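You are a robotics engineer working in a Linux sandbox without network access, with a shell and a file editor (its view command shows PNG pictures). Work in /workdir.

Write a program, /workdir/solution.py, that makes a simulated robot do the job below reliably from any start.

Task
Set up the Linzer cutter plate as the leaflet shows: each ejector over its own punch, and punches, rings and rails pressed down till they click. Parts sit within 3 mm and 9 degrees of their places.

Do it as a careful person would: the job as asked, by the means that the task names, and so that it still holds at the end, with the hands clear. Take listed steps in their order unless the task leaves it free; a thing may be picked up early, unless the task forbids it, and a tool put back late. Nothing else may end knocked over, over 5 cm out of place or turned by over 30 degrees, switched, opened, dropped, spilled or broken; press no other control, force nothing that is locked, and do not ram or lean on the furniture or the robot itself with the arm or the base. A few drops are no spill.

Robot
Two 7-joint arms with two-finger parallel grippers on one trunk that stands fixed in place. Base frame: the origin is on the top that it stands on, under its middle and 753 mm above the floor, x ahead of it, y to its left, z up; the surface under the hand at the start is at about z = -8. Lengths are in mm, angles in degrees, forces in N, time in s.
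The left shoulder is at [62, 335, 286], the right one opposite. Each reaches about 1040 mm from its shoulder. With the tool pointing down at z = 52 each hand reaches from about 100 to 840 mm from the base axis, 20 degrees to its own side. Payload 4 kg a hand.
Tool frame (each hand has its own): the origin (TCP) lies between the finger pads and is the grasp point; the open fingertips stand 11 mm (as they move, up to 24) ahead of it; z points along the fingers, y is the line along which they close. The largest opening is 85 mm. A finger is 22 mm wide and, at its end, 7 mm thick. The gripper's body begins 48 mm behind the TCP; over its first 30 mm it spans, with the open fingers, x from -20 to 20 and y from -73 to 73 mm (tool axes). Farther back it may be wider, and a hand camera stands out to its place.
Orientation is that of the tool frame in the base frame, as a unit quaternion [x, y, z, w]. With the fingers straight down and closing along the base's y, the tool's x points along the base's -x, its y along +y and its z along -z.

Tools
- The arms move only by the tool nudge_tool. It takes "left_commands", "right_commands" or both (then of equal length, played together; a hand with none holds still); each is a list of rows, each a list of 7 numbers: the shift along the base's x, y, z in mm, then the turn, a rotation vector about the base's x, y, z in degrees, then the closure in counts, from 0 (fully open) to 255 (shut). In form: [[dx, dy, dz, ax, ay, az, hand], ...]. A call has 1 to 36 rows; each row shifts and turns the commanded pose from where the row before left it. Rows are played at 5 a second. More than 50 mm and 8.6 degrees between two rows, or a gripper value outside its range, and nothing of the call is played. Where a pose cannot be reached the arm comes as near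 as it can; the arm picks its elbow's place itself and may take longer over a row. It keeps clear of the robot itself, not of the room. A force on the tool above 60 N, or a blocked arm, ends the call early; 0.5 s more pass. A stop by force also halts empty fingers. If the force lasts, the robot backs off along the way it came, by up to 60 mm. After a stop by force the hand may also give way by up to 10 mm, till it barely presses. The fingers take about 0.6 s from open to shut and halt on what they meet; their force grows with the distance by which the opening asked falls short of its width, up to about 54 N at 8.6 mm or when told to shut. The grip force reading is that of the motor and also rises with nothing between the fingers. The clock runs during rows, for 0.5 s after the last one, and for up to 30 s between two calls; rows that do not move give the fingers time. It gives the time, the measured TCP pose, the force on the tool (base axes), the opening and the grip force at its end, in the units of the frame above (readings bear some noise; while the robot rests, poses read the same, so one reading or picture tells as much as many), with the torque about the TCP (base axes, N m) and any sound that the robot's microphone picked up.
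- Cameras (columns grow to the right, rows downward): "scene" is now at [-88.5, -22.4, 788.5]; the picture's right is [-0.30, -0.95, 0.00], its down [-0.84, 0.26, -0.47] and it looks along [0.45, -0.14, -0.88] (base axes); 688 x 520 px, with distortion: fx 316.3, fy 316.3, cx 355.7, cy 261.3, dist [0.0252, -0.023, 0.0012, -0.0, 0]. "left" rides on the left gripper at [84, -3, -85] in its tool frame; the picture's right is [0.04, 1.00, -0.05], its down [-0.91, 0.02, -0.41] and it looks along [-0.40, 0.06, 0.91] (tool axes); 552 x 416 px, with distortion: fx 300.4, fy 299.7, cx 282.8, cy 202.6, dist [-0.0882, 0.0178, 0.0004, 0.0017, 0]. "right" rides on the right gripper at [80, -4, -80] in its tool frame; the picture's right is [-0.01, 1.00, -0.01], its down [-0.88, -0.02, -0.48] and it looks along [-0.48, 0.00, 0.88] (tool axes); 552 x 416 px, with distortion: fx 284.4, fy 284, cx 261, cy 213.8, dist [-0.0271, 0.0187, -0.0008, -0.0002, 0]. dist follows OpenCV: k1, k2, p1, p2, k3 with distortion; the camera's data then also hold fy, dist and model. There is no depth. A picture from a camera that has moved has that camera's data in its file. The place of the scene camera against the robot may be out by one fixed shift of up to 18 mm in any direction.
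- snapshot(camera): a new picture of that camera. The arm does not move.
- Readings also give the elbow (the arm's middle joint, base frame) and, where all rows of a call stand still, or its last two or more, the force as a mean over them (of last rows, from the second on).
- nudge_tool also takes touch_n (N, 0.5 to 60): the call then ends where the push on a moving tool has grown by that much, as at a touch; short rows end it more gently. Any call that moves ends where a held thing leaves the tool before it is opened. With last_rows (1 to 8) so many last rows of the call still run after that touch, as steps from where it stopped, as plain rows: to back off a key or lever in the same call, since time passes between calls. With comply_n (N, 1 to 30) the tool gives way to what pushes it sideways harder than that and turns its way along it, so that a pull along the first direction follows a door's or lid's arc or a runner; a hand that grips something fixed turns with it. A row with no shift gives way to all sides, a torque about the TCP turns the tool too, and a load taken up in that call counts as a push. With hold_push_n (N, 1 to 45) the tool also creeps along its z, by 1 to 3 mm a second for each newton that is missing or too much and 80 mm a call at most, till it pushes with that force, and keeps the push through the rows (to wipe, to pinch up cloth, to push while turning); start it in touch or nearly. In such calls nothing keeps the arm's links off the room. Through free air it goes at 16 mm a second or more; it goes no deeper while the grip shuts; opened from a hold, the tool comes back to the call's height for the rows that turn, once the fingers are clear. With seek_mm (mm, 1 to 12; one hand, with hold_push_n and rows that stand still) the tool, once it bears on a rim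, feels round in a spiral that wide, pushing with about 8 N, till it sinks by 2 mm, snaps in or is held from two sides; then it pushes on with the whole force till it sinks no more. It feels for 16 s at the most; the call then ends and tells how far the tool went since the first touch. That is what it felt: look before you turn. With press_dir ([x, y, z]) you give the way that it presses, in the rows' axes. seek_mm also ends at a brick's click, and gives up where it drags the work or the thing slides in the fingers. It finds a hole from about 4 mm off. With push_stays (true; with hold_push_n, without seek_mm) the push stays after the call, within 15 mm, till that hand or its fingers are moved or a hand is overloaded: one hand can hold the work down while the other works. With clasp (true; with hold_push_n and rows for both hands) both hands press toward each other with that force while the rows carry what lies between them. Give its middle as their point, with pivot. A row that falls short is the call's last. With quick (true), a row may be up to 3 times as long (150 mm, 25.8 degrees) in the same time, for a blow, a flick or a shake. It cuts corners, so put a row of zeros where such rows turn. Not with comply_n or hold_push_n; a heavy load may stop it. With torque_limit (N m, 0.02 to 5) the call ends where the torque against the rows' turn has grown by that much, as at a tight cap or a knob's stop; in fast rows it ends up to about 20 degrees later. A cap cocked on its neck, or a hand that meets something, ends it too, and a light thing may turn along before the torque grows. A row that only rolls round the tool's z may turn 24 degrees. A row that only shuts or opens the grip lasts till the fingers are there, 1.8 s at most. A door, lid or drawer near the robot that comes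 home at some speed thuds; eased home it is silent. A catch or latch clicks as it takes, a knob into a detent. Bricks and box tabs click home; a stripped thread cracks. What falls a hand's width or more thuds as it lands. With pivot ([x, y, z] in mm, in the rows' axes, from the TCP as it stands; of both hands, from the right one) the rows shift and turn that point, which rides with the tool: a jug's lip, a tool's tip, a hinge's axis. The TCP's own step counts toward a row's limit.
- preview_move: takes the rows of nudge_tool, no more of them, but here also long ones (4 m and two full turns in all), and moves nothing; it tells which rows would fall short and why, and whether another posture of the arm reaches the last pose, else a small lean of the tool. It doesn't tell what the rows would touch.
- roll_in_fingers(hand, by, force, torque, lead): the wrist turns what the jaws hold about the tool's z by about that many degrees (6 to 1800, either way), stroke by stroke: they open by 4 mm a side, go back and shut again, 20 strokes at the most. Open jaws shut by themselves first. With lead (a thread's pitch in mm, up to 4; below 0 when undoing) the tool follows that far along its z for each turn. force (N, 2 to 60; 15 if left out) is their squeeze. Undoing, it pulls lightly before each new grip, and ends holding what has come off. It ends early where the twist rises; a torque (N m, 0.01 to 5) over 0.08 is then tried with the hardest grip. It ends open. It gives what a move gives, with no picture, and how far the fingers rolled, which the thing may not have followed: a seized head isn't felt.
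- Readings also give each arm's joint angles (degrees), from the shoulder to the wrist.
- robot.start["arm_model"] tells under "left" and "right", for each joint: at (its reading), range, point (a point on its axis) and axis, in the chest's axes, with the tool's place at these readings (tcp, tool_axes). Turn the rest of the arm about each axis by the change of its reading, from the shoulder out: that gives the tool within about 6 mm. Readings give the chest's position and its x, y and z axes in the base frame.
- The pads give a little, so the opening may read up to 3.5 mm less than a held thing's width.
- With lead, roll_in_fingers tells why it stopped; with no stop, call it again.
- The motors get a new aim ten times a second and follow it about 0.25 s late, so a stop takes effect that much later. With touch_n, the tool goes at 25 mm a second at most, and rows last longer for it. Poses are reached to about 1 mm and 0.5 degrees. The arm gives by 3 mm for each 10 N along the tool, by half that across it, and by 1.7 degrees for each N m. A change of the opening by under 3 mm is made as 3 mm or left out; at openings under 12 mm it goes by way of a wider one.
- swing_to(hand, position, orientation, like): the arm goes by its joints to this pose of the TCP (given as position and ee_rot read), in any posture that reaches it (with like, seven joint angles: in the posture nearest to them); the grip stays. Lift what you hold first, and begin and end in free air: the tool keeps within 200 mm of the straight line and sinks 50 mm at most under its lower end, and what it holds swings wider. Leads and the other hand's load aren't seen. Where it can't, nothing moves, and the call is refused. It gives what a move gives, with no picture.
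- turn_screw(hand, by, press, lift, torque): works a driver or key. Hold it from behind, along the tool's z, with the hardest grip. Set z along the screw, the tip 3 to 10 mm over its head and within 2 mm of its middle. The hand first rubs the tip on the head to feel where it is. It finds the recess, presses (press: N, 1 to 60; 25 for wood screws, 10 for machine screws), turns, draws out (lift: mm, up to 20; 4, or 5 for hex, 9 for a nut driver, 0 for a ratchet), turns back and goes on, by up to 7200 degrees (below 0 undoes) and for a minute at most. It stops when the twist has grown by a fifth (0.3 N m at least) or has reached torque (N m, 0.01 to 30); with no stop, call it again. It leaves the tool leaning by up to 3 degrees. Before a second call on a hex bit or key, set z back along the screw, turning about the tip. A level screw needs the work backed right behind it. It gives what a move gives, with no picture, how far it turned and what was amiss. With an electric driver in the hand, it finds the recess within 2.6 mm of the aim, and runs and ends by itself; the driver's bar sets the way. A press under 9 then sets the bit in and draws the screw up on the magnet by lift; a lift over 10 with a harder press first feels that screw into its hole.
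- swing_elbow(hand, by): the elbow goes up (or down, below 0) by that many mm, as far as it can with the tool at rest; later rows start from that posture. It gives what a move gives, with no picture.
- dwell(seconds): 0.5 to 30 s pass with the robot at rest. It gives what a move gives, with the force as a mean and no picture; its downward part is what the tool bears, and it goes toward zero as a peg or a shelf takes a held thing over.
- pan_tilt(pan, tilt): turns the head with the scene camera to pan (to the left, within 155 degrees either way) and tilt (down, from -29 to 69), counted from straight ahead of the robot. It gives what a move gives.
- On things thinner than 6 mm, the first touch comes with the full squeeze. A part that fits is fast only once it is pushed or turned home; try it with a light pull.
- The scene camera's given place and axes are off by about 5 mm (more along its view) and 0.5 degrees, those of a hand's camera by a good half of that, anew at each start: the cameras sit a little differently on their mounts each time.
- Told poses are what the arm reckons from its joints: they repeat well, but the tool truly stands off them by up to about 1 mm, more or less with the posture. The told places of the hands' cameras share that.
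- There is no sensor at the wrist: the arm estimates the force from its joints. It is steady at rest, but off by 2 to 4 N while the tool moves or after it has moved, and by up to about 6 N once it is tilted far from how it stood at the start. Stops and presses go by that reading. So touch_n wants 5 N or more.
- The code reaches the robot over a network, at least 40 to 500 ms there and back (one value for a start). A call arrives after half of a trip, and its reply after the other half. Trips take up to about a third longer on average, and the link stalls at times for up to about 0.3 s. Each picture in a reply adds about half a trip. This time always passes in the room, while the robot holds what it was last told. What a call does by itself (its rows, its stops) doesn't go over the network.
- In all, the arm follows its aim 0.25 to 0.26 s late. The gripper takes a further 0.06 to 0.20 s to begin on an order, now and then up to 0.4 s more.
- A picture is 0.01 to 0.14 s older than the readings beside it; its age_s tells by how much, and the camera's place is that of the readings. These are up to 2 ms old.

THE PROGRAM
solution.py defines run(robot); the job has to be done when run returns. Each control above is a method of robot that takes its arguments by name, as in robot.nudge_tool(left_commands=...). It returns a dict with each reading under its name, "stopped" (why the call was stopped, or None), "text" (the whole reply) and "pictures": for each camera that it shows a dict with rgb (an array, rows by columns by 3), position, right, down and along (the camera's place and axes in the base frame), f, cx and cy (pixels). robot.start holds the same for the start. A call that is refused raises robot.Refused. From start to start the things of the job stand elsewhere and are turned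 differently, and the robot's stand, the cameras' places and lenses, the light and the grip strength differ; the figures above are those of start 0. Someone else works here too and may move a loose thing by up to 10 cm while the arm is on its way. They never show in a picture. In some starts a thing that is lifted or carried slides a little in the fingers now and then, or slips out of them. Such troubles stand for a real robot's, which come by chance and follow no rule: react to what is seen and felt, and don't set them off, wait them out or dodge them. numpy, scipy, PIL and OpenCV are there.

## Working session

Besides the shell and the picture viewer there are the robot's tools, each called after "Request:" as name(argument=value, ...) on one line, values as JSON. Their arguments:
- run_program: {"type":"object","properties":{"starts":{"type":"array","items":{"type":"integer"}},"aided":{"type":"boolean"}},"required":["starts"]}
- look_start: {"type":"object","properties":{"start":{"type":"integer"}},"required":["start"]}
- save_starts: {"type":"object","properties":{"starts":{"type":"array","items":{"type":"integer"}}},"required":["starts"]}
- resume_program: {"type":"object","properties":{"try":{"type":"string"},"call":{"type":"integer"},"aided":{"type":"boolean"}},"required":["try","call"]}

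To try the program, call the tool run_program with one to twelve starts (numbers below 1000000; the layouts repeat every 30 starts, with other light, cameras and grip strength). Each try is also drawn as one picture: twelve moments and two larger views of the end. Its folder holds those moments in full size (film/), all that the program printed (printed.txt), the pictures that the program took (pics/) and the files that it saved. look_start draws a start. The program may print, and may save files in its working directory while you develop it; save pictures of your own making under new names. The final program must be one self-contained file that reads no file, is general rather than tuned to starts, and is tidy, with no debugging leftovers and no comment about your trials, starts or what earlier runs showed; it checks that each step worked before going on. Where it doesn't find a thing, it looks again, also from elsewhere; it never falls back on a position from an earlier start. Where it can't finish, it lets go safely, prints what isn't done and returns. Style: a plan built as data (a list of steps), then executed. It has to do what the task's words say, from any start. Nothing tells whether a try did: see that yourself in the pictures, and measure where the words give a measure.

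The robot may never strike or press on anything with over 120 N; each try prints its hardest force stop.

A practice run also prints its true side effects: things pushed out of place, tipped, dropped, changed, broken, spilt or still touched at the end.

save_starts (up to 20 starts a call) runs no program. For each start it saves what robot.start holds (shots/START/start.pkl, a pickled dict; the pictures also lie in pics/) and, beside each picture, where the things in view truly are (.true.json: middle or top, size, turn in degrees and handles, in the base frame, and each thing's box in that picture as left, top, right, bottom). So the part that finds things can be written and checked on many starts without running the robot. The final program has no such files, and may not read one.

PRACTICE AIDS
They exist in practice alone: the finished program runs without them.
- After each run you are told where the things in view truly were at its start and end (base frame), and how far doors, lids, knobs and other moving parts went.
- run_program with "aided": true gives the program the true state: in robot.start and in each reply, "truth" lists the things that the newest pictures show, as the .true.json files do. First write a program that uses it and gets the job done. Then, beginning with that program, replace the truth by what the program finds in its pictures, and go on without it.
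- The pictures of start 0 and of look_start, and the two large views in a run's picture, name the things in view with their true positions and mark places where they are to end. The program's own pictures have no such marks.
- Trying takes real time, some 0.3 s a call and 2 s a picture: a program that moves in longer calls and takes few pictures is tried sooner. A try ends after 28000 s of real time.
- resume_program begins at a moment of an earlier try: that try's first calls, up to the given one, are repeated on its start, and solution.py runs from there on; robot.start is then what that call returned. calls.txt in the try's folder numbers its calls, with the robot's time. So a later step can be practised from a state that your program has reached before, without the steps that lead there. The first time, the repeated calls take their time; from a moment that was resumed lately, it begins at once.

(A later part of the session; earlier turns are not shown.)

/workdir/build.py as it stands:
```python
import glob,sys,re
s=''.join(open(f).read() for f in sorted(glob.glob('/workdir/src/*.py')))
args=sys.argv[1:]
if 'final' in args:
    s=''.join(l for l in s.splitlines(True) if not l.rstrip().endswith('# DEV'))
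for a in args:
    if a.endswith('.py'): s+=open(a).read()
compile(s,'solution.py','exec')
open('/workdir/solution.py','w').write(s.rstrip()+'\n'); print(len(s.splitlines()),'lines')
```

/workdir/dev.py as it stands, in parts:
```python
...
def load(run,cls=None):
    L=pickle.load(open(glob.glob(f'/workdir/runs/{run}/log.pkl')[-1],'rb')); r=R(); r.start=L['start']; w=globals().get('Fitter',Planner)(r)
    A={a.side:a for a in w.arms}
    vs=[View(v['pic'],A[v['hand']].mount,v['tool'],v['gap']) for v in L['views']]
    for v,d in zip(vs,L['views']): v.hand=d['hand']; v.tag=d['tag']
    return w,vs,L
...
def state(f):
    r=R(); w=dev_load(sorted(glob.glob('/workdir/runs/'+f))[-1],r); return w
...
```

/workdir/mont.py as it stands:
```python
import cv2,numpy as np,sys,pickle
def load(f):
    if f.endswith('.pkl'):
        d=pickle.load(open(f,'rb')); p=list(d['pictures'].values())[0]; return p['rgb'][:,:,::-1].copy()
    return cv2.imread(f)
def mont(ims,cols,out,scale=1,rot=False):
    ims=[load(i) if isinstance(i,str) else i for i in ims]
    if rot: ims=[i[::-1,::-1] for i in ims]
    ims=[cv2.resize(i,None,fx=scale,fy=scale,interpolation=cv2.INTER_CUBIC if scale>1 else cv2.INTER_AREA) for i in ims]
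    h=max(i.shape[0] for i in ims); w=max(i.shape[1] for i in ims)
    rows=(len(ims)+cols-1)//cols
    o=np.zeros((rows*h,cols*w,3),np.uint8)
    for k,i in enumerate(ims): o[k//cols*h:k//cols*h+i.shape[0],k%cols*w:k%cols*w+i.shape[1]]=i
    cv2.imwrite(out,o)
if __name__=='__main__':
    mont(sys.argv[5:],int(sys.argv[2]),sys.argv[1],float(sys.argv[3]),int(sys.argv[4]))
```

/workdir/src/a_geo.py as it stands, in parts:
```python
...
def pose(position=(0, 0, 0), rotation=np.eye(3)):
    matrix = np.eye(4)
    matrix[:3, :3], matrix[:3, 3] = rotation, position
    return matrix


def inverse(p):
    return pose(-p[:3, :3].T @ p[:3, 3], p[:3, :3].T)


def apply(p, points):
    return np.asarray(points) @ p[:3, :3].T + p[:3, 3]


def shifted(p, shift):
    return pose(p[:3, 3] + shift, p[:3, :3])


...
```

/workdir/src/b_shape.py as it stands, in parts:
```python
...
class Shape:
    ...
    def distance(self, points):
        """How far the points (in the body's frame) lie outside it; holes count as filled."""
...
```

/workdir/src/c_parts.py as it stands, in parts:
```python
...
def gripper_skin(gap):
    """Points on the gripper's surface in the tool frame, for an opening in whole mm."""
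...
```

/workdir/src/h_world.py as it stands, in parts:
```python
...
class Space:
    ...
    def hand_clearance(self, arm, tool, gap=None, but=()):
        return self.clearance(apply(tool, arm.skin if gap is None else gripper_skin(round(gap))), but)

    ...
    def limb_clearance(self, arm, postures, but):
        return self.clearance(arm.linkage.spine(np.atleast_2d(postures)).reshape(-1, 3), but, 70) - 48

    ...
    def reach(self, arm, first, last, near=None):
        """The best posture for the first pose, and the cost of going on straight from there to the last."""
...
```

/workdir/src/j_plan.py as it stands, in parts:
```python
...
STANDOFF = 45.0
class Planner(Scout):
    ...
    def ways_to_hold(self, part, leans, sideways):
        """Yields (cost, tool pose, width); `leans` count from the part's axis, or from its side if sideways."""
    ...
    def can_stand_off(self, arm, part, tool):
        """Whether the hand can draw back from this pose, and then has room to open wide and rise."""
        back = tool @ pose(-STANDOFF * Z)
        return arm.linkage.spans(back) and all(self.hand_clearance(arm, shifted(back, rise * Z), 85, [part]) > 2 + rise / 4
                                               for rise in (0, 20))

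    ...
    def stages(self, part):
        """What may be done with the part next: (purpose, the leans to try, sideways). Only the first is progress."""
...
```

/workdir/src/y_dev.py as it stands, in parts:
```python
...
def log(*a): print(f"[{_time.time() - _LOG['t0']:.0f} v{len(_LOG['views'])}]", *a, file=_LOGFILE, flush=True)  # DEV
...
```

```bash
cd /workdir && sed -n '122,130p;150,162p;186,192p;222,230p;258,265p' runs/030_start681/log.txt | cut -c1-330; cat src/c_parts.py | sed -n 1,100p
```

```text
[423 v44] TROUBLE neither hand can get at the rail
[423 v44] travel by joints right [ 335.76 -554.33  172.43] 32 [-27.  21.  10. 123.   4.  32. 125.] [ -41.   16.    0.  116.   -3.   47. -114.] (array([ 13.,  32.,  78., 118., -40.,  61., -73.]), True)
[440 v45] travel right [ 347.25 -547.45  172.43] 16 [-37.  19.   0. 112.  -0.  52.  -1.] [-20.   2. -26.  -1.  11.   1. -12.] 2.0
[444 v46] travel right [ 335.55 -540.94  172.43] 16 [-36.  15.   0. 117.   3.  47. 116.] [-43.  10. -57.  -1.  27.   7. -29.] 0.0
[448 v47] assign rail [ 340. -547.    3.] 0.61 1.5 []
[453 v47] travel right [ 183.23 -668.29  210.91] 20 [-70.  14.   0. 110.  -0.  56.   0.] [-16.   1. -19.  -0.   6.  -0.  -6.] 0.0
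[457 v47] travel left [332.87 -75.77 207.18] 18 [  73.   32.   26.   85.  -13.   69. -135.] [ -6.  -1. -11.  -0.   6.  -1.  -5.] 0.0
[460 v48] travel left [332.87  44.23 207.18] 5 [  48.   19.    0.  103.    2.   60. -139.] [12.  0. 17.  0. -7.  0.  7.] 1.0
[462 v49] travel left [332.87 164.23 207.18] 5 [  33.   10.    0.  116.    3.   56. -125.] [18. -0. 20.  1. -4. -0.  5.] 0.0
[551 v65] travel right [ 466.52 -523.38  211.1 ] 5 [-25.  24.   0.  94.   0.  62. -65.] [-11.   1. -16.  -1.   8.   1.  -7.] 1.0
[553 v66] travel right [ 466.52 -643.38  211.1 ] 5 [-38.  32.   0.  81.   0.  67. -53.] [ -9.   1. -15.  -1.   9.   1.  -7.] 1.0
[577 v67] assign rail [ 564. -314.   -4.] 0.52 1.7 [(0.77, 1.7)]
[593 v67] travel right [ 183.23 -668.29  210.91] 10 [-70.  14.   0. 110.  -0.  56.   0.] [-14.   1. -17.   0.   5.  -1.  -5.] 2.0
[597 v67] travel left [217.87 -75.77 207.18] 18 [  90.   26.   31.   96.  -13.   65. -146.] [ 0.  0.  1.  0. -1.  0.  1.] 2.0
[599 v68] travel left [217.87  44.23 207.18] 5 [ 104.   14.   51.  115.  -11.   58. -137.] [-13.  -2. -17.  -0.   5.  -1.  -6.] 1.0
[601 v69] travel left [217.87 164.23 207.18] 5 [  49.   -2.    0.  129.    2.   55. -140.] [36. -1. 35.  1.  2.  0. -3.] 2.0
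[603 v70] travel left [217.87 284.23 207.18] 5 [  21.  -12.    0.  137.    3.   56. -112.] [ 57.  -7.  42.   1.  14.   4. -24.] 2.0
[605 v71]   reply left nudge_tool 6 {} 531.9 [221.4, 388.7, 207.8] F [0.4, 1.6, 0.3] gap 85.2 ['the left upper arm leant on something, up to 39 N', 'stopped in row 6 (left hand): the arm was blocked (upper arm on something outside); the commanded pose is now ']
[605 v71] travel left [217.87 404.23 207.18] 5 [ 24. -17.  34. 138.  14.  56. -89.] [ 45. -16.  18.   0.  16.  11. -36.] 3.0
[605 v71] TROUBLE the left hand did not get there
[605 v71] travel by joints left [332.87 -75.77 207.18] 222 [  69.  -32.   52.  138.   30.   68. -125.] [  73.   32.   26.   85.  -13.   69. -135.] None
[606 v71]   reply left nudge_tool 1 {} 533.0 [221.5, 387.9, 207.5] F [0.3, 1.7, 0.4] gap 85.2 ['the left upper arm leant on something, up to 11 N']
[720 v90] travel right [ 466.52 -643.38  211.1 ] 5 [-38.  32.   0.  81.   0.  67. -53.] [ -7.   0. -12.   0.   7.  -0.  -6.] 1.0
[747 v91] assign rail [ 565. -314.   -4.] 0.53 1.7 [(0.77, 1.6)]
[765 v91] travel right [ 568.08 -365.05  100.21] 10 [-23.  50.   0.  81. -35.  70. -46.] [-14.   4. -27.  -1.  21.  -6. -16.] 1.0
[766 v92] travel by joints right [ 551.11 -343.34  145.73] 22 [-38.  54. -27.  80. -14.  64. -62.] [ -7.  33.   0.  94. -10.  52.  85.] (array([-40.,  47., -59.,  92.,  37.,  60.,  45.]), True)
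[777 v93] inspect rail right {'rail': (0.48, 1.48)} moved [ 3.13  2.94 -1.87] [0.48, 0.24]
[777 v93] TROUBLE the rail is not where it was
[782 v93] travel right [ 563.48 -321.38  172.43] 27 [  -0.   32.    0.   89.   -2.   57. -137.] [ 30.   7.  51.   1. -32.   9.  27.] 0.0
[940 v116] travel right [ 183.23 -668.29  210.91] 10 [-70.  14.   0. 110.  -0.  56.   0.] [ 33.   2.  40.   1. -12.   1.  13.] 1.0
[940 v116] travel by joints left [217.87 -75.77 207.18] 18 [-21.  13.  -1. 110.   0.  57.  -0.] [  90.   26.   31.   96.  -13.   65. -146.] (array([  66.,   25.,   -4.,   95.,    3.,   63., -162.]), True)
[949 v117] travel left [217.87  44.23 207.18] 5 [ 104.   14.   51.  115.  -11.   58. -137.] [-16.  -3. -20.  -0.   6.  -1.  -8.] 1.0
[951 v118] travel left [217.87 164.23 207.18] 5 [  49.   -2.    0.  129.    2.   55. -140.] [33. -1. 33.  1.  1. -0. -1.] 2.0
[953 v119] travel left [217.87 284.23 207.18] 5 [  21.  -12.    0.  137.    3.   56. -112.] [ 54.  -7.  39.   1.  14.   3. -23.] 2.0
[956 v120]   reply left nudge_tool 6 {} 865.2 [216.7, 404.6, 207.8] F [1.1, 4.0, 0.3] gap 85.2 ['the left upper arm leant on something, up to 59 N', 'stopped in row 6 (left hand): the arm was blocked (upper arm on something outside); the commanded pose is now ']
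[956 v120] travel left [217.87 404.23 207.18] 5 [ 24. -17.  34. 138.  14.  56. -89.] [ 41. -16.  17.   0.  17.  12. -33.] 1.0
[956 v120] TROUBLE the left hand did not get there
[956 v120] travel by joints left [332.87 -75.77 207.18] 170 [  66.  -33.   52.  138.   31.   68. -122.] [  73.   32.   26.   85.  -13.   69. -135.] None
[1104 v140] travel left [217.87 -75.77 207.18] 18 [  90.   26.   31.   96.  -13.   65. -146.] [ 6.  1.  8.  0. -4.  1.  4.] 3.0
[1106 v141] travel left [217.87  44.23 207.18] 5 [ 104.   14.   51.  115.  -11.   58. -137.] [-7. -1. -9. -0.  2. -1. -3.] 1.0
[1108 v142] travel left [217.87 164.23 207.18] 5 [  49.   -2.    0.  129.    2.   55. -140.] [45. -2. 43.  1.  3.  0. -4.] 2.0
[1111 v143] travel left [217.87 284.23 207.18] 5 [  21.  -12.    0.  137.    3.   56. -112.] [ 64. -10.  45.   1.  17.   5. -30.] 2.0
[1113 v144]   reply left nudge_tool 6 {} 1016.4 [228.4, 355.2, 207.3] F [-0.1, 1.7, -0.5] gap 85.2 ['the left upper arm leant on something, up to 27 N', 'stopped in row 5 (left hand): the arm was blocked (upper arm on something outside); the commanded pose is now ']
[1113 v144] travel left [217.87 404.23 207.18] 5 [ 24. -17.  34. 138.  14.  56. -89.] [ 55. -14.  18.   0.  15.  11. -46.] 8.0
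[1113 v144] TROUBLE the left hand did not get there
[1113 v144] travel by joints left [332.87 -75.77 207.18] 237 [  80.  -31.   52.  138.   29.   67. -134.] [  73.   32.   26.   85.  -13.   69. -135.] None
# --------------------------------------------------------------------------- the kit and the gripper

# Proportions of the kit for a plate 240 mm long; its true scale is measured.
DECK, BOSS, PITCH, PIN_X, PIN_Y, TALL, RECESS = 14.0, 5.0, 74.3, 85.4, 58.3, 29.0, 6.2
HALF_HEART = np.array([[11.25, 0.7], [12.5, 4.5], [11.4, 8.5], [8.35, 11.05], [4.1, 10.95]])
FIGURES = {  # core outline, the punch's margin around it, turns that map it onto itself
    "star": (polar(np.tile([12.45, 6.4], 5), 90 + 36 * np.arange(10)), 1.0, 5),
    "heart": (np.vstack([[0, -12.05], HALF_HEART, [0, 7.25], HALF_HEART[::-1] * [-1, 1]]), 0.0, 1),
    "diamond": (np.array([[9.7, 0], [0, 13.55], [-9.7, 0], [0, -13.55]]), 0.65, 2),
}
KIT = [(kind, name) for kind in ("punch", "ejector") for name in FIGURES] + [("ring", "")] * 3 + [("rail", "")] * 2


def figure(name, play=0.0):
    core, margin, _ = FIGURES[name]
    return widened(core, margin + play)


def flutes(radius, corners):
    a = np.arange(corners) * 360 / corners
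    return polar(radius + 0.52 * np.cos(np.radians(12 * a)) - 0.09 * np.cos(np.radians(24 * a)), a)


def scaled(walls, scale, spacing):
    return Shape([(o * scale, low * scale, high * scale, *rest) for o, low, high, *rest in walls], spacing)


def plate_shape(scale, pockets=(), spacing=3.0):
    walls = [(rectangle(239.1, 139.2), 0, DECK, False, False)]
    for x in (-PITCH, 0, PITCH):
        walls.append((circle(21.9) + [x, 0], DECK, DECK + BOSS - 0.3, False, True))
    for x, name in zip((-PITCH, 0, PITCH), pockets):
        walls.append((figure(name, 1.1 if name == "diamond" else 0.75) + [x, 0], DECK, DECK + BOSS - 0.3, True, True))
    for centre in rectangle(2 * PIN_X, 2 * PIN_Y):
        walls.append((circle(3, 10) + centre, DECK, DECK + 11.5, False, True))
    return scaled(walls, scale, spacing)


def part_shape(kind, name, scale, spacing):
    if kind == "punch":
        return scaled([(figure(name), 0, TALL, False, False)], scale, spacing)
    if kind == "ejector":
        return scaled([(circle(21.35), 0.4, 14.8, False, False),
                       (figure(name, 1.3 if name == "diamond" else 0.95), 0.4, 14.8, True, False)], scale, spacing)
    if kind == "rail":
        holes = [(circle(4.0, 8) + [x, 0], 0.3, TALL - 0.3, True, False) for x in (-PIN_X, PIN_X)]
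        return scaled([(rectangle(220.6, 18), 0.3, TALL - 0.3, False, False)] + holes, scale, 2 * spacing)
    corners = 72 if spacing < 3 else 36
    ring = scaled([(flutes(23.55, corners), 0, TALL, False, False),
                   (flutes(23.5, corners), 0, TALL, True, False)], scale, 1.3 * spacing)
    below_bevel = (ring.wall == 0) & (ring.points[:, 2] < ring.height - 1)
    ring.points[below_bevel, :2] *= 1.045
    ring.outline, ring.corners = ring.outline * 1.045, ring.corners * [1.045, 1.045, 1]
    ring.extents[:, :-2] *= 1.045
    return ring


def hollow_punch(name, scale):
    """A punch with the hollow in its cutting end, for when it is known which end that is."""
    hollow = figure(name, -0.6), TALL - RECESS, TALL, True, True
    punch = scaled([(figure(name), 0, TALL, False, False), hollow], scale, 2.0)
    punch.length[(punch.wall == 1) & (punch.points[:, 2] > punch.height - 0.1)] = 0
    return punch


def crown(shape):
    """The shape with only its upper edges, which show even where its foot is hidden or mirrors the plate."""
    top = copy(shape)
    top.length = shape.length * (shape.points[:, 2] > shape.height - 1.2 * RECESS)
    return top


def slab(length, width, height, spacing=8.0):
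    return Shape([(rectangle(length, width), 0, height, False, False)], spacing)


def fingertip(gap):
    """How far the fingertips stand ahead of the TCP at this opening."""
    return np.sqrt(57.5 ** 2 - (gap / 2 - 5.6) ** 2) - 33.0


def closure_for(gap):
    return float(np.interp(gap, [0, 11.2, 21.6, 31.7, 41.6, 52.1, 85], [252, 220, 190, 160, 130, 100, 0]))


def finger_boxes(gap):
    """The fingers and their links as boxes (low corner, high corner) in the tool frame."""
    tip, half = fingertip(gap), gap / 2
    boxes = np.array([[[-11, half, tip - 15], [11, half + 7.5, tip]],
                      [[-11, half, tip - 38], [11, half + 15, tip - 15]],
                      [[-14, half, tip - 44], [14, half + 24, tip - 38]],
                      [[-20, half, tip - 62], [20, half + 32, tip - 44]],
                      [[-20, 0, -95], [20, 58 + 0.4 * half, tip - 59]]])
    return np.concatenate([boxes, np.sort(boxes * [1, -1, 1], axis=1)])


def box_skin(box, spacing):
    points = grid(*[np.linspace(a, b, int((b - a) / spacing) + 2) for a, b in np.transpose(box)])
    return points[(np.isclose(points, box[0]) | np.isclose(points, box[1])).any(1)]
```

```bash
cd /workdir && cat > /tmp/s.py <<'E'
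exec(open('/workdir/dev.py').read())
w=state('030_start681/state0107.pkl')
part=[p for p in w.parts if p.kind=='rail' and not p.seated][0]
print(w.floor,w.scale,part.pose,part.tilt)
c=apply(part.pose,part.shape.corners); print(c.min(0),c.max(0))
for b in w.boards:
    print(b.pose[:3,3],b.shape.height,b.shape.outline.max(), b.shape.distance(apply(inverse(b.pose),c)))
for purpose,leans,side in w.stages(part):
  for cost,tool,width in w.ways_to_hold(part,leans[:1],side):
    arm=w.arms[1]
    r=w.reach(arm, shifted(tool, 3 * Z) @ pose(-STANDOFF * Z), tool)[1]
    print(round(cost,1),tool[:3,3],round(width,1),round(r,1),[[round(w.hand_clearance(arm,shifted(tool,l*Z),g,[part]),1) for g in (width,width+5.5,width+14)] for l in (0,4,7,10,13)],w.can_stand_off(arm,part,tool), apply(tool,gripper_skin(round(width)))[:,2].min().round(1))
E
python3 /tmp/s.py
```

```text
-9.058359384588 0.9670269702992571 [[   1.      0.01    0.04  338.98]
 [   0.04    0.06   -1.   -534.14]
 [  -0.01    1.      0.06   -0.24]
 [   0.      0.      0.      1.  ]] 86.81668644764254
[ 232.38 -566.97   -9.86] [ 446.82 -529.28   10.93]
[291.06 199.26 -10.8 ] 12.794319544658316 136.1097823899821 [596.43 623.85 599.85 627.26 600.81 628.23 597.4  624.82]
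[ 327.95 -391.83  -10.53] 12.797840102169715 136.14723512946506 [ 5.23 31.89  7.97 35.39  8.94 36.36  5.44 32.85]
1.1 [ 271.76 -550.27   16.03] 27.5 0.8 [[0.0, -2.6, -6.2], [0.5, -2.3, -5.1], [0.7, -1.2, -3.3], [1.8, -0.9, -0.3], [2.0, 2.0, 2.7]] True -9.0
1.1 [ 271.76 -550.27   16.03] 27.5 1.7 [[0.0, -2.6, -6.2], [0.5, -2.3, -5.1], [0.7, -1.2, -3.3], [1.8, -0.9, -0.3], [2.0, 2.0, 2.7]] True -9.0
1.1 [ 407.63 -544.32   14.83] 27.5 0.1 [[-1.8, -4.8, -5.1], [-1.6, -4.6, -6.4], [-1.6, -3.4, -4.5], [-0.3, -2.2, -1.5], [0.5, 0.8, 1.5]] True -10.2
1.1 [ 407.63 -544.32   14.83] 27.5 0.8 [[-1.8, -4.8, -5.1], [-1.6, -4.6, -6.4], [-1.6, -3.4, -4.5], [-0.3, -2.2, -1.5], [0.5, 0.8, 1.5]] True -10.2
3.6 [ 251.78 -551.14   16.21] 27.5 2.9 [[0.2, -2.2, -6.1], [0.8, -2.0, -4.8], [1.0, -0.9, -3.1], [2.2, -0.6, -0.1], [2.4, 2.2, 2.9]] True -8.9
3.6 [ 251.78 -551.14   16.21] 27.5 3.2 [[0.2, -2.2, -6.1], [0.8, -2.0, -4.8], [1.0, -0.9, -3.1], [2.2, -0.6, -0.1], [2.4, 2.2, 2.9]] True -8.9
3.6 [ 427.61 -543.44   14.66] 27.5 0.1 [[-2.1, -5.0, -5.0], [-1.9, -4.7, -6.3], [-1.9, -3.6, -4.7], [-0.7, -2.4, -1.7], [0.3, 0.6, 1.3]] True -10.4
3.6 [ 427.61 -543.44   14.66] 27.5 0.7 [[-2.1, -5.0, -5.0], [-1.9, -4.7, -6.3], [-1.9, -3.6, -4.7], [-0.7, -2.4, -1.7], [0.3, 0.6, 1.3]] True -10.4
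5.2 [ 304.73 -548.82   15.74] 27.5 0.2 [[-0.3, -3.1, -6.0], [-0.1, -2.9, -5.6], [0.1, -1.7, -3.6], [1.3, -1.3, -0.6], [1.5, 1.7, 2.4]] True -9.3
5.2 [ 304.73 -548.82   15.74] 27.5 0.8 [[-0.3, -3.1, -6.0], [-0.1, -2.9, -5.6], [0.1, -1.7, -3.6], [1.3, -1.3, -0.6], [1.5, 1.7, 2.4]] True -9.3
5.2 [ 374.66 -545.76   15.13] 27.5 0.1 [[-1.2, -4.2, -5.4], [-1.0, -4.0, -6.3], [-1.0, -2.8, -4.2], [0.2, -1.9, -1.2], [0.8, 1.1, 1.8]] True -9.9
5.2 [ 374.66 -545.76   15.13] 27.5 0.8 [[-1.2, -4.2, -5.4], [-1.0, -4.0, -6.3], [-1.0, -2.8, -4.2], [0.2, -1.9, -1.2], [0.8, 1.1, 1.8]] True -9.9
```

```bash
cd /workdir && grep -l "leant" runs/*/log.txt | tr '\n' ' '; echo; for f in $(grep -l "leant" runs/02*/log.txt); do echo $f; grep "leant" $f | cut -c1-260 | head -3; done; ls runs | sed 's/_start.*//' | uniq -c | tr '\n' ' '; ls runs/02*/log.txt | wc -l; cat sim.py | head -80; cat all.sh
```

```text
runs/014_start1/log.txt runs/020_start91/log.txt runs/022_start154/log.txt runs/030_start681/log.txt 
runs/020_start91/log.txt
[574 v30]   reply right nudge_tool 6 {'touch_n': 9} 276.1 [369.3, 185.3, 50.3] F [0.5, -0.8, -0.2] gap 22.8 ['the right forearm leant on something, up to 15 N']
[575 v30]   reply right nudge_tool 4 {'touch_n': 7} 277.6 [370.0, 187.4, 49.2] F [0.3, -1.3, -0.7] gap 22.8 ['the right forearm leant on something, up to 32 N']
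[578 v30]   reply right nudge_tool 7 {} 279.8 [368.8, 183.2, 90.1] F [-0.3, -1.3, -3.4] gap 22.8 ['the right forearm leant on something, up to 32 N']
runs/022_start154/log.txt
[807 v39]   reply right nudge_tool 5 {} 372.1 [320.6, 182.6, 44.2] F [-1.8, 1.7, -0.4] gap 35.1 ['the right forearm leant on something, up to 13 N']
      1 003       1 004       2 005       4 006       6 007       1 008       1 009       1 010       1 011       1 012       2 013       2 014       1 015       2 016       1 017       2 018       4 019       8 020       8 021       8 022      10 023       4 024       1 025      10 026      10 027       2 028      10 029       1 030 37
"""Offline kinematic rehearsal: truth-based layout, no pictures, no contact."""
exec(open('/workdir/dev.py').read())
import io,contextlib
VERB=os.environ.get('V')
LOGS=[]
def log(*a):
    LOGS.append(' '.join(map(str,a)))
    if VERB: print(' '.join(LOGS[-1].split())[:420]); a[0]=='TROUBLE' and print('    at',[(f.name,f.lineno) for f in __import__('traceback').extract_tb(a[1].__traceback__)])
class Refused(Exception): pass
class Fake:
    Refused=Refused
    def __init__(s,k):
        s.start=pickle.load(open(f'/workdir/shots/{k}/start.pkl','rb')); s.lk={h:Linkage(s.start['arm_model'][h],np.array(s.start['chest position'])) for h in ('left','right')}
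        s.q={h:np.array(s.start[h+'_joint angles']) for h in s.lk}; s.gap={h:85. for h in s.lk}; s.aim={h:s.tool(h) for h in s.lk}; s.start.update(s.reply()); s.width=0; s.rows=0; s.swings=0; s.high=[]; s.minapart=999
    def tool(s,h): return pose(*(v[0] for v in s.lk[h].forward(s.q[h][None])[:2]))
    def reply(s,text='',stopped=None):
        r=dict(text=text,stopped=stopped,clock=0)
        for h in s.lk:
            t=s.tool(h); r.update({h+'_position':t[:3,3],h+'_ee_rot':Rotation.from_matrix(t[:3,:3]).as_quat(),h+'_joint angles':s.q[h],h+'_finger_gap':s.gap[h],h+'_force':np.zeros(3),h+'_finger_force':0})
        return r
    def apart(s,h,qs):
        o='left' if h=='right' else 'right'; return s.lk[h].apart(qs,s.lk[o].spine(s.q[o][None],True)[0]).min()
    def run_rows(s,h,rows):
        aim,q,short=s.aim[h],s.q[h],False
        for r in rows:
            aim=pose(aim[:3,3]+r[:3],turn(r[3:6])@aim[:3,:3]); n=s.lk[h].follow(q[None],aim,5)
            if len(n) and s.apart(h,n)>(118 if s.w.other(s.w.arms[h=='right']).held is None else 60): q=n[0]
            else: short=True
        return aim,q,short
    def nudge_tool(s,left_commands=None,right_commands=None,**k):
        h,rows=('left',left_commands) if left_commands else ('right',right_commands)
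        s.aim[h],s.q[h],short=s.run_rows(h,rows); c=rows[-1][6]; s.rows+=len(rows)
        if short: log('SHORT',h,s.aim[h][:3,3],s.q[h].round())
        if c<255 or s.gap[h]!=getattr(s,'w'+h,-1): s.gap[h]=s.width if c==255 else float(np.interp(-c,[-252,-220,-190,-160,-130,-100,0],[0,11.2,21.6,31.7,41.6,52.1,85])); setattr(s,'w'+h,s.gap[h] if c==255 else -1)
        return s.reply()
    def preview_move(s,left_commands=None,right_commands=None):
        h,rows=('left',left_commands) if left_commands else ('right',right_commands)
        return s.reply('fall short' if s.run_rows(h,rows)[2] else '')
    def swing_to(s,hand,position,orientation,like):
        g=qpose(position,orientation); n=s.lk[hand].follow(np.array([like]),g)
        if not len(n) or s.apart(hand,np.linspace(s.q[hand],n[0],8))<118: raise Refused('no way')
        s.q[hand],s.aim[hand]=n[0],g; s.swings+=1; return s.reply()
class NoView:
    def __init__(s,tool): s.tool=tool
    def without(s,*a): return s
Arm.look=lambda s: NoView(s.tool)
def fit(shape,views,start,*a): return start
def reconciled(v,m): return v
class Match(Thing):
    def __init__(s,shape,views,at): super().__init__('m',shape,at); s.share=s.merit=s.length=s.evidence=0.9
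def _press(s,most):
    start=s.tool; s.move(s.linkage.pressing(s.posture,start,50),stride=8); log('deflect',s.side,round(s.miss(start)[0])); s.move(start); c=s.robot.w.clicks(); s.clicks+=int(c); return not c
Arm.press=_press
class Sim(Fitter):
    def clicks(s): return s.cur.kind!='ring' or norm(apply(inverse(s.plate.pose),s.cur.middle)[0:1]/s.scale-s.cur.native)<10
    def press_home(s,arm,part): s.cur=part; s.robot.width=0; super().press_home(arm,part)
    def close_on(s,arm,part,width): s.robot.width=width; super().close_on(arm,part,width)
    def check_hold(s,arm): return NoView(arm.tool)
    def check_plate(s,v): return True
    def hollowness(s,*a): return 0
    def tell_ends(s,*a): pass
    def best_match(s,part,views,spot,reach,step,hint): m=Match(part.shape,views,hint); m.merit=3*float(part.pose is hint); return m
    def calibrate(s,*a): pass
    def route(s,arm,goal,posture):
        path,sweep=super().route(arm,goal,posture)
        P=np.array(path)[:,:3,3]; far=np.minimum(norm(P-P[0]),norm(P-P[-1]))>100
        lee=np.array([s.leaflet.shape.distance(apply(inverse(s.leaflet.pose)@t,gripper_skin(round(arm.gap)))).min() for t in path]); s.robot.lee=np.minimum(getattr(s.robot,'lee',99),[lee.min(),lee[far].min(initial=99)])
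        if arm.held: P=np.array(path)[:,:3,3]; s.robot.high.append((round(P[:,2].max()),round(norm(np.diff(P,axis=0)).sum()),len(P)))
        return path,sweep
    def setup(s,k,rng):
        T=truth(k); N={t['name']:t for t in T}; p=N['cutter plate']; s.scale=p['size'][0]/240 if p['size'][0]>200 else p['size'][1]/240; s.floor=p['foot_top_z'][0]
        s.plate=Thing('plate',plate_shape(s.scale,list(FIGURES)),pose([*p['centre'][:2],s.floor-BEVEL],turn(Z*p['yaw']))); s.pockets=list(FIGURES)
        l=N['cutter plate leaflet']; s.leaflet=Thing('leaflet',slab(470,350,6),pose([l['centre'][0]+8,l['centre'][1],s.floor+141],turn(Z*l['yaw'])@turn(54*X)))
        s.look_round()
        s.boards=[Thing('board',slab(*t['size']),pose([*t['centre'][:2],s.floor],turn(Z*t['yaw']))) for t in T if 'board' in t['name']]
        s.clutter=[Thing("unsurveyed table", slab(400, *size, 100), pose([335, s.plate.middle[1] - 780, s.floor])) for size in ((500, 40), (445, 90))]
        for t in T:
            a,kind=t['name'].split()[0],t['name'].split()[-1]
            if kind not in ('punch','ejector','ring','rail'): continue
            part=Part(kind,a if a in FIGURES else '',s.scale); h=np.diff(t['foot_top_z'])[0]; R=turn(Z*rng.uniform(0,360))
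#!/bin/bash
# usage: all.sh from to
cd /workdir; seq $1 $2 | timeout 560 xargs -P2 -n1 sh -c 'timeout 200 python3 sim.py $0 2>&1 | tail -1' | sort -n | cut -c1-330
```

```bash
cd /workdir && cat > /tmp/s.py <<'E'
exec(open('/workdir/dev.py').read())
w=state('030_start681/state0107.pkl')
L=pickle.load(open('/workdir/runs/030_start681/log.pkl','rb'))
arm=w.arms[0]
print(L['start']['pictures']['scene']['position'])
for t in L['trace']:
    if 'leant' in t['text']:
        q=np.array(t['left_joint angles']); print(q,t['left_elbow'],[l for l in t['text'].split('\n') if 'leant' in l], round(w.limb_clearance(arm,q,w.posts[:2])), round(w.limb_clearance(arm,q,w.posts)))
E
python3 /tmp/s.py
```

```text
[-89.2 -11.3 785.7]
[  69.2  -32.2   52.1  138.4   29.9   67.5 -124.8] [-11.2, 538.2, 645.1] ['the left upper arm leant on something, up to 39 N'] -29 -29
[  69.3  -32.1   52.   138.4   29.9   67.4 -124.8] [-10.1, 537.9, 645.0] ['the left upper arm leant on something, up to 11 N'] -29 -29
[  71.9  -26.9   62.9  134.6   25.3   64.9 -119.7] [10.9, 508.9, 664.1] ['the left upper arm leant on something, up to 6 N'] 1 1
[  65.5  -32.9   51.9  138.5   31.    68.2 -121.6] [-26.0, 538.1, 642.3] ['the left upper arm leant on something, up to 59 N'] -29 -29
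[  65.5  -32.9   51.9  138.5   31.1   68.2 -121.6] [-26.0, 538.1, 642.3] ['the left upper arm leant on something, up to 14 N'] -29 -29
[  67.2  -27.4   59.9  135.5   26.1   65.5 -117.2] [-4.9, 507.0, 662.1] ['the left upper arm leant on something, up to 12 N'] 2 2
[  79.5  -31.    52.1  138.4   29.    66.9 -134.5] [29.0, 540.0, 649.1] ['the left upper arm leant on something, up to 27 N'] -30 -30
[  79.4  -31.    52.1  138.4   29.1   66.9 -134.5] [29.0, 540.0, 649.1] ['the left upper arm leant on something, up to 14 N'] -30 -30
[  80.8  -25.6   61.7  134.8   24.5   64.6 -128.3] [40.0, 506.1, 668.0] ['the left upper arm leant on something, up to 11 N'] 5 5
[  79.1  -31.    52.4  138.3   29.1   67.4 -133.7] [27.0, 540.1, 649.0] ['the left upper arm leant on something, up to 29 N'] -30 -30
[  79.1  -31.    52.3  138.3   29.1   67.3 -133.8] [27.0, 540.1, 649.0] ['the left upper arm leant on something, up to 6 N'] -30 -30
[  78.4  -31.1   52.5  138.2   29.1   67.3 -133.2] [25.0, 540.1, 649.1] ['the left upper arm leant on something, up to 29 N'] -30 -30
[  78.3  -31.1   52.4  138.2   29.1   67.4 -133.3] [25.0, 540.1, 649.1] ['the left upper arm leant on something, up to 13 N'] -30 -30
[  79.5  -25.7   62.   134.8   24.6   64.6 -127.2] [35.7, 506.3, 667.0] ['the left upper arm leant on something, up to 10 N'] 4 4
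[  79.   -31.    52.6  138.2   28.9   67.2 -133.6] [27.0, 540.0, 648.9] ['the left upper arm leant on something, up to 24 N'] -30 -30
[  79.   -31.    52.6  138.2   28.9   67.1 -133.7] [27.0, 540.0, 648.9] ['the left upper arm leant on something, up to 6 N'] -30 -30
```

```bash
cd /workdir && echo '{}' > cfg.json && python3 build.py
```

```text
2106 lines
```

Request:
run_program(starts=[805,867,618,899])

```text
start 805: the program ran to its end; ended at 1143 s after 717 calls; force stops 0; side effects: none; picture: runs/031_start805/film.png
truly, at the start (base frame, mm): star ejector middle [206.0, 184.0, 3.0], turned 22.0 degrees; heart ejector middle [350.0, 415.0, 12.0], turned 56.0 degrees; diamond ejector middle [363.0, 284.0, 15.0], turned -3.0 degrees; star punch middle [279.0, 202.0, 22.0], turned -94.0 degrees; fluted ring middle [282.0, -237.0, 22.0], turned 26.0 degrees; heart punch middle [214.0, 104.0, 7.0], turned 35.0 degrees; fluted ring middle [195.0, -121.0, 10.0], turned 133.0 degrees; diamond punch middle [468.0, 54.0, 6.0], turned -86.0 degrees; fluted ring middle [509.0, -318.0, 10.0], turned 90.0 degrees; roller rail middle [344.0, -337.0, 16.0], turned 89.0 degrees; roller rail middle [425.0, -308.0, 22.0], turned 113.0 degrees; cutter plate leaflet middle [631.0, -28.0, 128.0], turned -91.0 degrees; ring board middle [344.0, -323.0, 2.0], turned -92.0 degrees; cutter plate middle [371.0, -29.0, 10.0], turned -91.0 degrees; punch board middle [370.0, 270.0, 2.0], turned -87.0 degrees
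truly, at the end (base frame, mm): star ejector middle [372.0, 43.0, 22.0], turned -18.0 degrees; heart ejector middle [371.0, -30.0, 22.0], turned -92.0 degrees; diamond ejector middle [369.0, -102.0, 22.0], turned -91.0 degrees; star punch middle [373.0, 43.0, 24.0], turned -91.0 degrees; fluted ring middle [372.0, 43.0, 24.0], turned -2.0 degrees; heart punch middle [370.0, -29.0, 24.0], turned -91.0 degrees; fluted ring middle [370.0, -29.0, 24.0], turned 148.0 degrees; diamond punch middle [369.0, -102.0, 24.0], turned -92.0 degrees; fluted ring middle [369.0, -102.0, 24.0], turned 28.0 degrees; roller rail middle [427.0, -31.0, 24.0], turned -91.0 degrees; roller rail middle [314.0, -28.0, 24.0], turned -91.0 degrees; green towel middle [304.0, -612.0, 22.0], its own corners [[341.0, -572.0, 0.0], [199.0, -653.0, 23.0], [325.0, -554.0, -2.0], [451.0, -591.0, 1.0]], 16% lying open; punch board middle [370.0, 270.0, 2.0], turned -87.0 degrees; ring board middle [344.0, -323.0, 2.0], turned -92.0 degrees
Trying again: the diamond punch has moved.
Trying again: the ring does not click there.
Trying again: the ring does not click there.
done 11

start 867: the program ran to its end; ended at 1002 s after 598 calls; force stops 0; side effects: none; picture: runs/031_start867/film.png
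truly, at the start (base frame, mm): star ejector middle [467.0, 63.0, 20.0], turned -51.0 degrees; heart ejector middle [351.0, 70.0, 20.0], turned 127.0 degrees; diamond ejector middle [297.0, -96.0, 20.0], turned 42.0 degrees; star punch middle [226.0, -141.0, 14.0], turned -4.0 degrees; fluted ring middle [284.0, -527.0, 26.0], turned -49.0 degrees; heart punch middle [218.0, 67.0, 24.0], turned 99.0 degrees; diamond punch middle [275.0, -38.0, 23.0], turned 105.0 degrees; fluted ring middle [264.0, -677.0, 26.0], turned -177.0 degrees; roller rail middle [381.0, -542.0, 26.0], turned -77.0 degrees; roller rail middle [475.0, -624.0, 21.0], turned 126.0 degrees; punch board middle [339.0, 0.0, 6.0], turned -95.0 degrees; cutter plate leaflet middle [604.0, -285.0, 138.0], turned -91.0 degrees; ring board middle [354.0, -554.0, 6.0], turned -91.0 degrees; cutter plate middle [360.0, -279.0, 13.0], turned -91.0 degrees; green towel middle [292.0, -862.0, 26.0], its own corners [[328.0, -821.0, 3.0], [186.0, -902.0, 27.0], [313.0, -804.0, 1.0], [438.0, -842.0, 5.0]], 16% lying open
truly, at the end (base frame, mm): star ejector middle [366.0, -208.0, 26.0], turned -93.0 degrees; heart ejector middle [363.0, -280.0, 26.0], turned -93.0 degrees; diamond ejector middle [360.0, -353.0, 26.0], turned -92.0 degrees; star punch middle [367.0, -207.0, 28.0], turned -20.0 degrees; fluted ring middle [367.0, -208.0, 28.0], turned -93.0 degrees; heart punch middle [363.0, -281.0, 28.0], turned -93.0 degrees; fluted ring middle [363.0, -281.0, 28.0], turned 149.0 degrees; diamond punch middle [360.0, -353.0, 28.0], turned -94.0 degrees; fluted ring middle [360.0, -353.0, 28.0], turned 88.0 degrees; roller rail middle [307.0, -278.0, 28.0], turned -93.0 degrees; roller rail middle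 [420.0, -283.0, 28.0], turned 87.0 degrees; green towel middle [292.0, -862.0, 26.0], its own corners [[328.0, -821.0, 3.0], [186.0, -902.0, 27.0], [313.0, -804.0, 1.0], [438.0, -842.0, 5.0]], 16% lying open; ring board middle [354.0, -554.0, 6.0], turned -91.0 degrees; punch board middle [339.0, 0.0, 6.0], turned -95.0 degrees
Trying again: the ring does not click there.
done 11

start 618: the program ran to its end; ended at 1204 s after 785 calls; force stops 0; side effects: none; picture: runs/031_start618/film.png
truly, at the start (base frame, mm): star ejector middle [425.0, 188.0, 10.0], turned 82.0 degrees; heart ejector middle [327.0, 46.0, 13.0], turned 98.0 degrees; diamond ejector middle [301.0, -44.0, 13.0], turned -40.0 degrees; star punch middle [218.0, 76.0, 20.0], turned 10.0 degrees; fluted ring middle [307.0, -467.0, 20.0], turned 174.0 degrees; heart punch middle [133.0, -50.0, 5.0], turned -148.0 degrees; fluted ring middle [315.0, -703.0, 8.0], turned 168.0 degrees; diamond punch middle [352.0, 144.0, 16.0], turned 84.0 degrees; fluted ring middle [253.0, -454.0, 20.0], turned -77.0 degrees; roller rail middle [407.0, -519.0, 20.0], turned -118.0 degrees; roller rail middle [508.0, -590.0, 15.0], turned -109.0 degrees; punch board middle [312.0, 36.0, 0.0], turned -83.0 degrees; cutter plate leaflet middle [598.0, -195.0, 132.0], turned -85.0 degrees; cutter plate middle [358.0, -246.0, 8.0], turned -85.0 degrees; ring board middle [381.0, -520.0, 0.0], turned -85.0 degrees; green towel middle [353.0, -833.0, 20.0], its own corners [[385.0, -789.0, -3.0], [252.0, -884.0, 21.0], [367.0, -773.0, -5.0], [497.0, -797.0, -1.0]], 16% lying open
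truly, at the end (base frame, mm): star ejector middle [352.0, -172.0, 20.0], turned 60.0 degrees; heart ejector middle [359.0, -247.0, 20.0], turned -85.0 degrees; diamond ejector middle [365.0, -320.0, 20.0], turned -86.0 degrees; star punch middle [352.0, -171.0, 22.0], turned -13.0 degrees; fluted ring middle [351.0, -172.0, 22.0], turned 95.0 degrees; heart punch middle [357.0, -246.0, 22.0], turned -85.0 degrees; fluted ring middle [358.0, -246.0, 22.0], turned 65.0 degrees; diamond punch middle [364.0, -320.0, 22.0], turned -86.0 degrees; fluted ring middle [364.0, -320.0, 22.0], turned -145.0 degrees; roller rail middle [300.0, -251.0, 22.0], turned -85.0 degrees; roller rail middle [416.0, -241.0, 22.0], turned 95.0 degrees; green towel middle [353.0, -833.0, 20.0], its own corners [[385.0, -789.0, -3.0], [252.0, -884.0, 21.0], [367.0, -773.0, -5.0], [497.0, -797.0, -1.0]], 16% lying open; ring board middle [381.0, -520.0, 0.0], turned -85.0 degrees; punch board middle [312.0, 36.0, 0.0], turned -83.0 degrees
Trying again: the star ejector slipped out.
Trying again: the ring does not click there.
Trying again: the fingers met something on their way to the ring.
Trying again: the fingers met something on their way to the ring.
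Trying again: the fingers met something on their way to the ring.
Trying again: the fingers met something on their way to the ring.
done 11

start 899: the program ran to its end; ended at 1026 s after 713 calls; force stops 0; side effects: none; picture: runs/031_start899/film.png
truly, at the start (base frame, mm): star ejector middle [325.0, 35.0, 11.0], turned -120.0 degrees; heart ejector middle [390.0, 113.0, 11.0], turned 151.0 degrees; diamond ejector middle [229.0, 117.0, 11.0], turned -67.0 degrees; star punch middle [196.0, -240.0, 6.0], turned -127.0 degrees; fluted ring middle [261.0, -491.0, 18.0], turned 9.0 degrees; heart punch middle [390.0, -142.0, 6.0], turned -159.0 degrees; diamond punch middle [270.0, 142.0, 14.0], turned 114.0 degrees; fluted ring middle [261.0, -646.0, 18.0], turned 54.0 degrees; roller rail middle [365.0, -579.0, 18.0], turned -104.0 degrees; roller rail middle [480.0, -623.0, 10.0], turned -30.0 degrees; ring board middle [326.0, -581.0, -3.0], turned -94.0 degrees; punch board middle [325.0, 19.0, -3.0], turned -97.0 degrees; cutter plate leaflet middle [593.0, -278.0, 119.0], turned -91.0 degrees; cutter plate middle [344.0, -300.0, 5.0], turned -93.0 degrees; green towel middle [256.0, -880.0, 17.0], its own corners [[294.0, -841.0, -5.0], [149.0, -917.0, 18.0], [279.0, -823.0, -7.0], [403.0, -865.0, -4.0]], 16% lying open
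truly, at the end (base frame, mm): star ejector middle [349.0, -225.0, 18.0], turned -165.0 degrees; heart ejector middle [345.0, -301.0, 18.0], turned -94.0 degrees; diamond ejector middle [340.0, -376.0, 18.0], turned 87.0 degrees; star punch middle [349.0, -226.0, 20.0], turned -166.0 degrees; fluted ring middle [348.0, -225.0, 20.0], turned -33.0 degrees; heart punch middle [344.0, -300.0, 20.0], turned -93.0 degrees; fluted ring middle [344.0, -300.0, 20.0], turned -154.0 degrees; diamond punch middle [340.0, -376.0, 20.0], turned -94.0 degrees; fluted ring middle [340.0, -376.0, 20.0], turned -34.0 degrees; roller rail middle [285.0, -297.0, 20.0], turned -93.0 degrees; roller rail middle [403.0, -304.0, 20.0], turned -93.0 degrees; ring board middle [326.0, -581.0, -3.0], turned -94.0 degrees; punch board middle [322.0, 17.0, -3.0], turned -98.0 degrees; green towel middle [256.0, -880.0, 17.0], its own corners [[294.0, -841.0, -5.0], [149.0, -917.0, 18.0], [279.0, -823.0, -7.0], [403.0, -865.0, -4.0]], 16% lying open
Trying again: the ring does not click there.
Trying again: the ring does not click there.
Trying again: the left hand cannot reach there.
done 11
```

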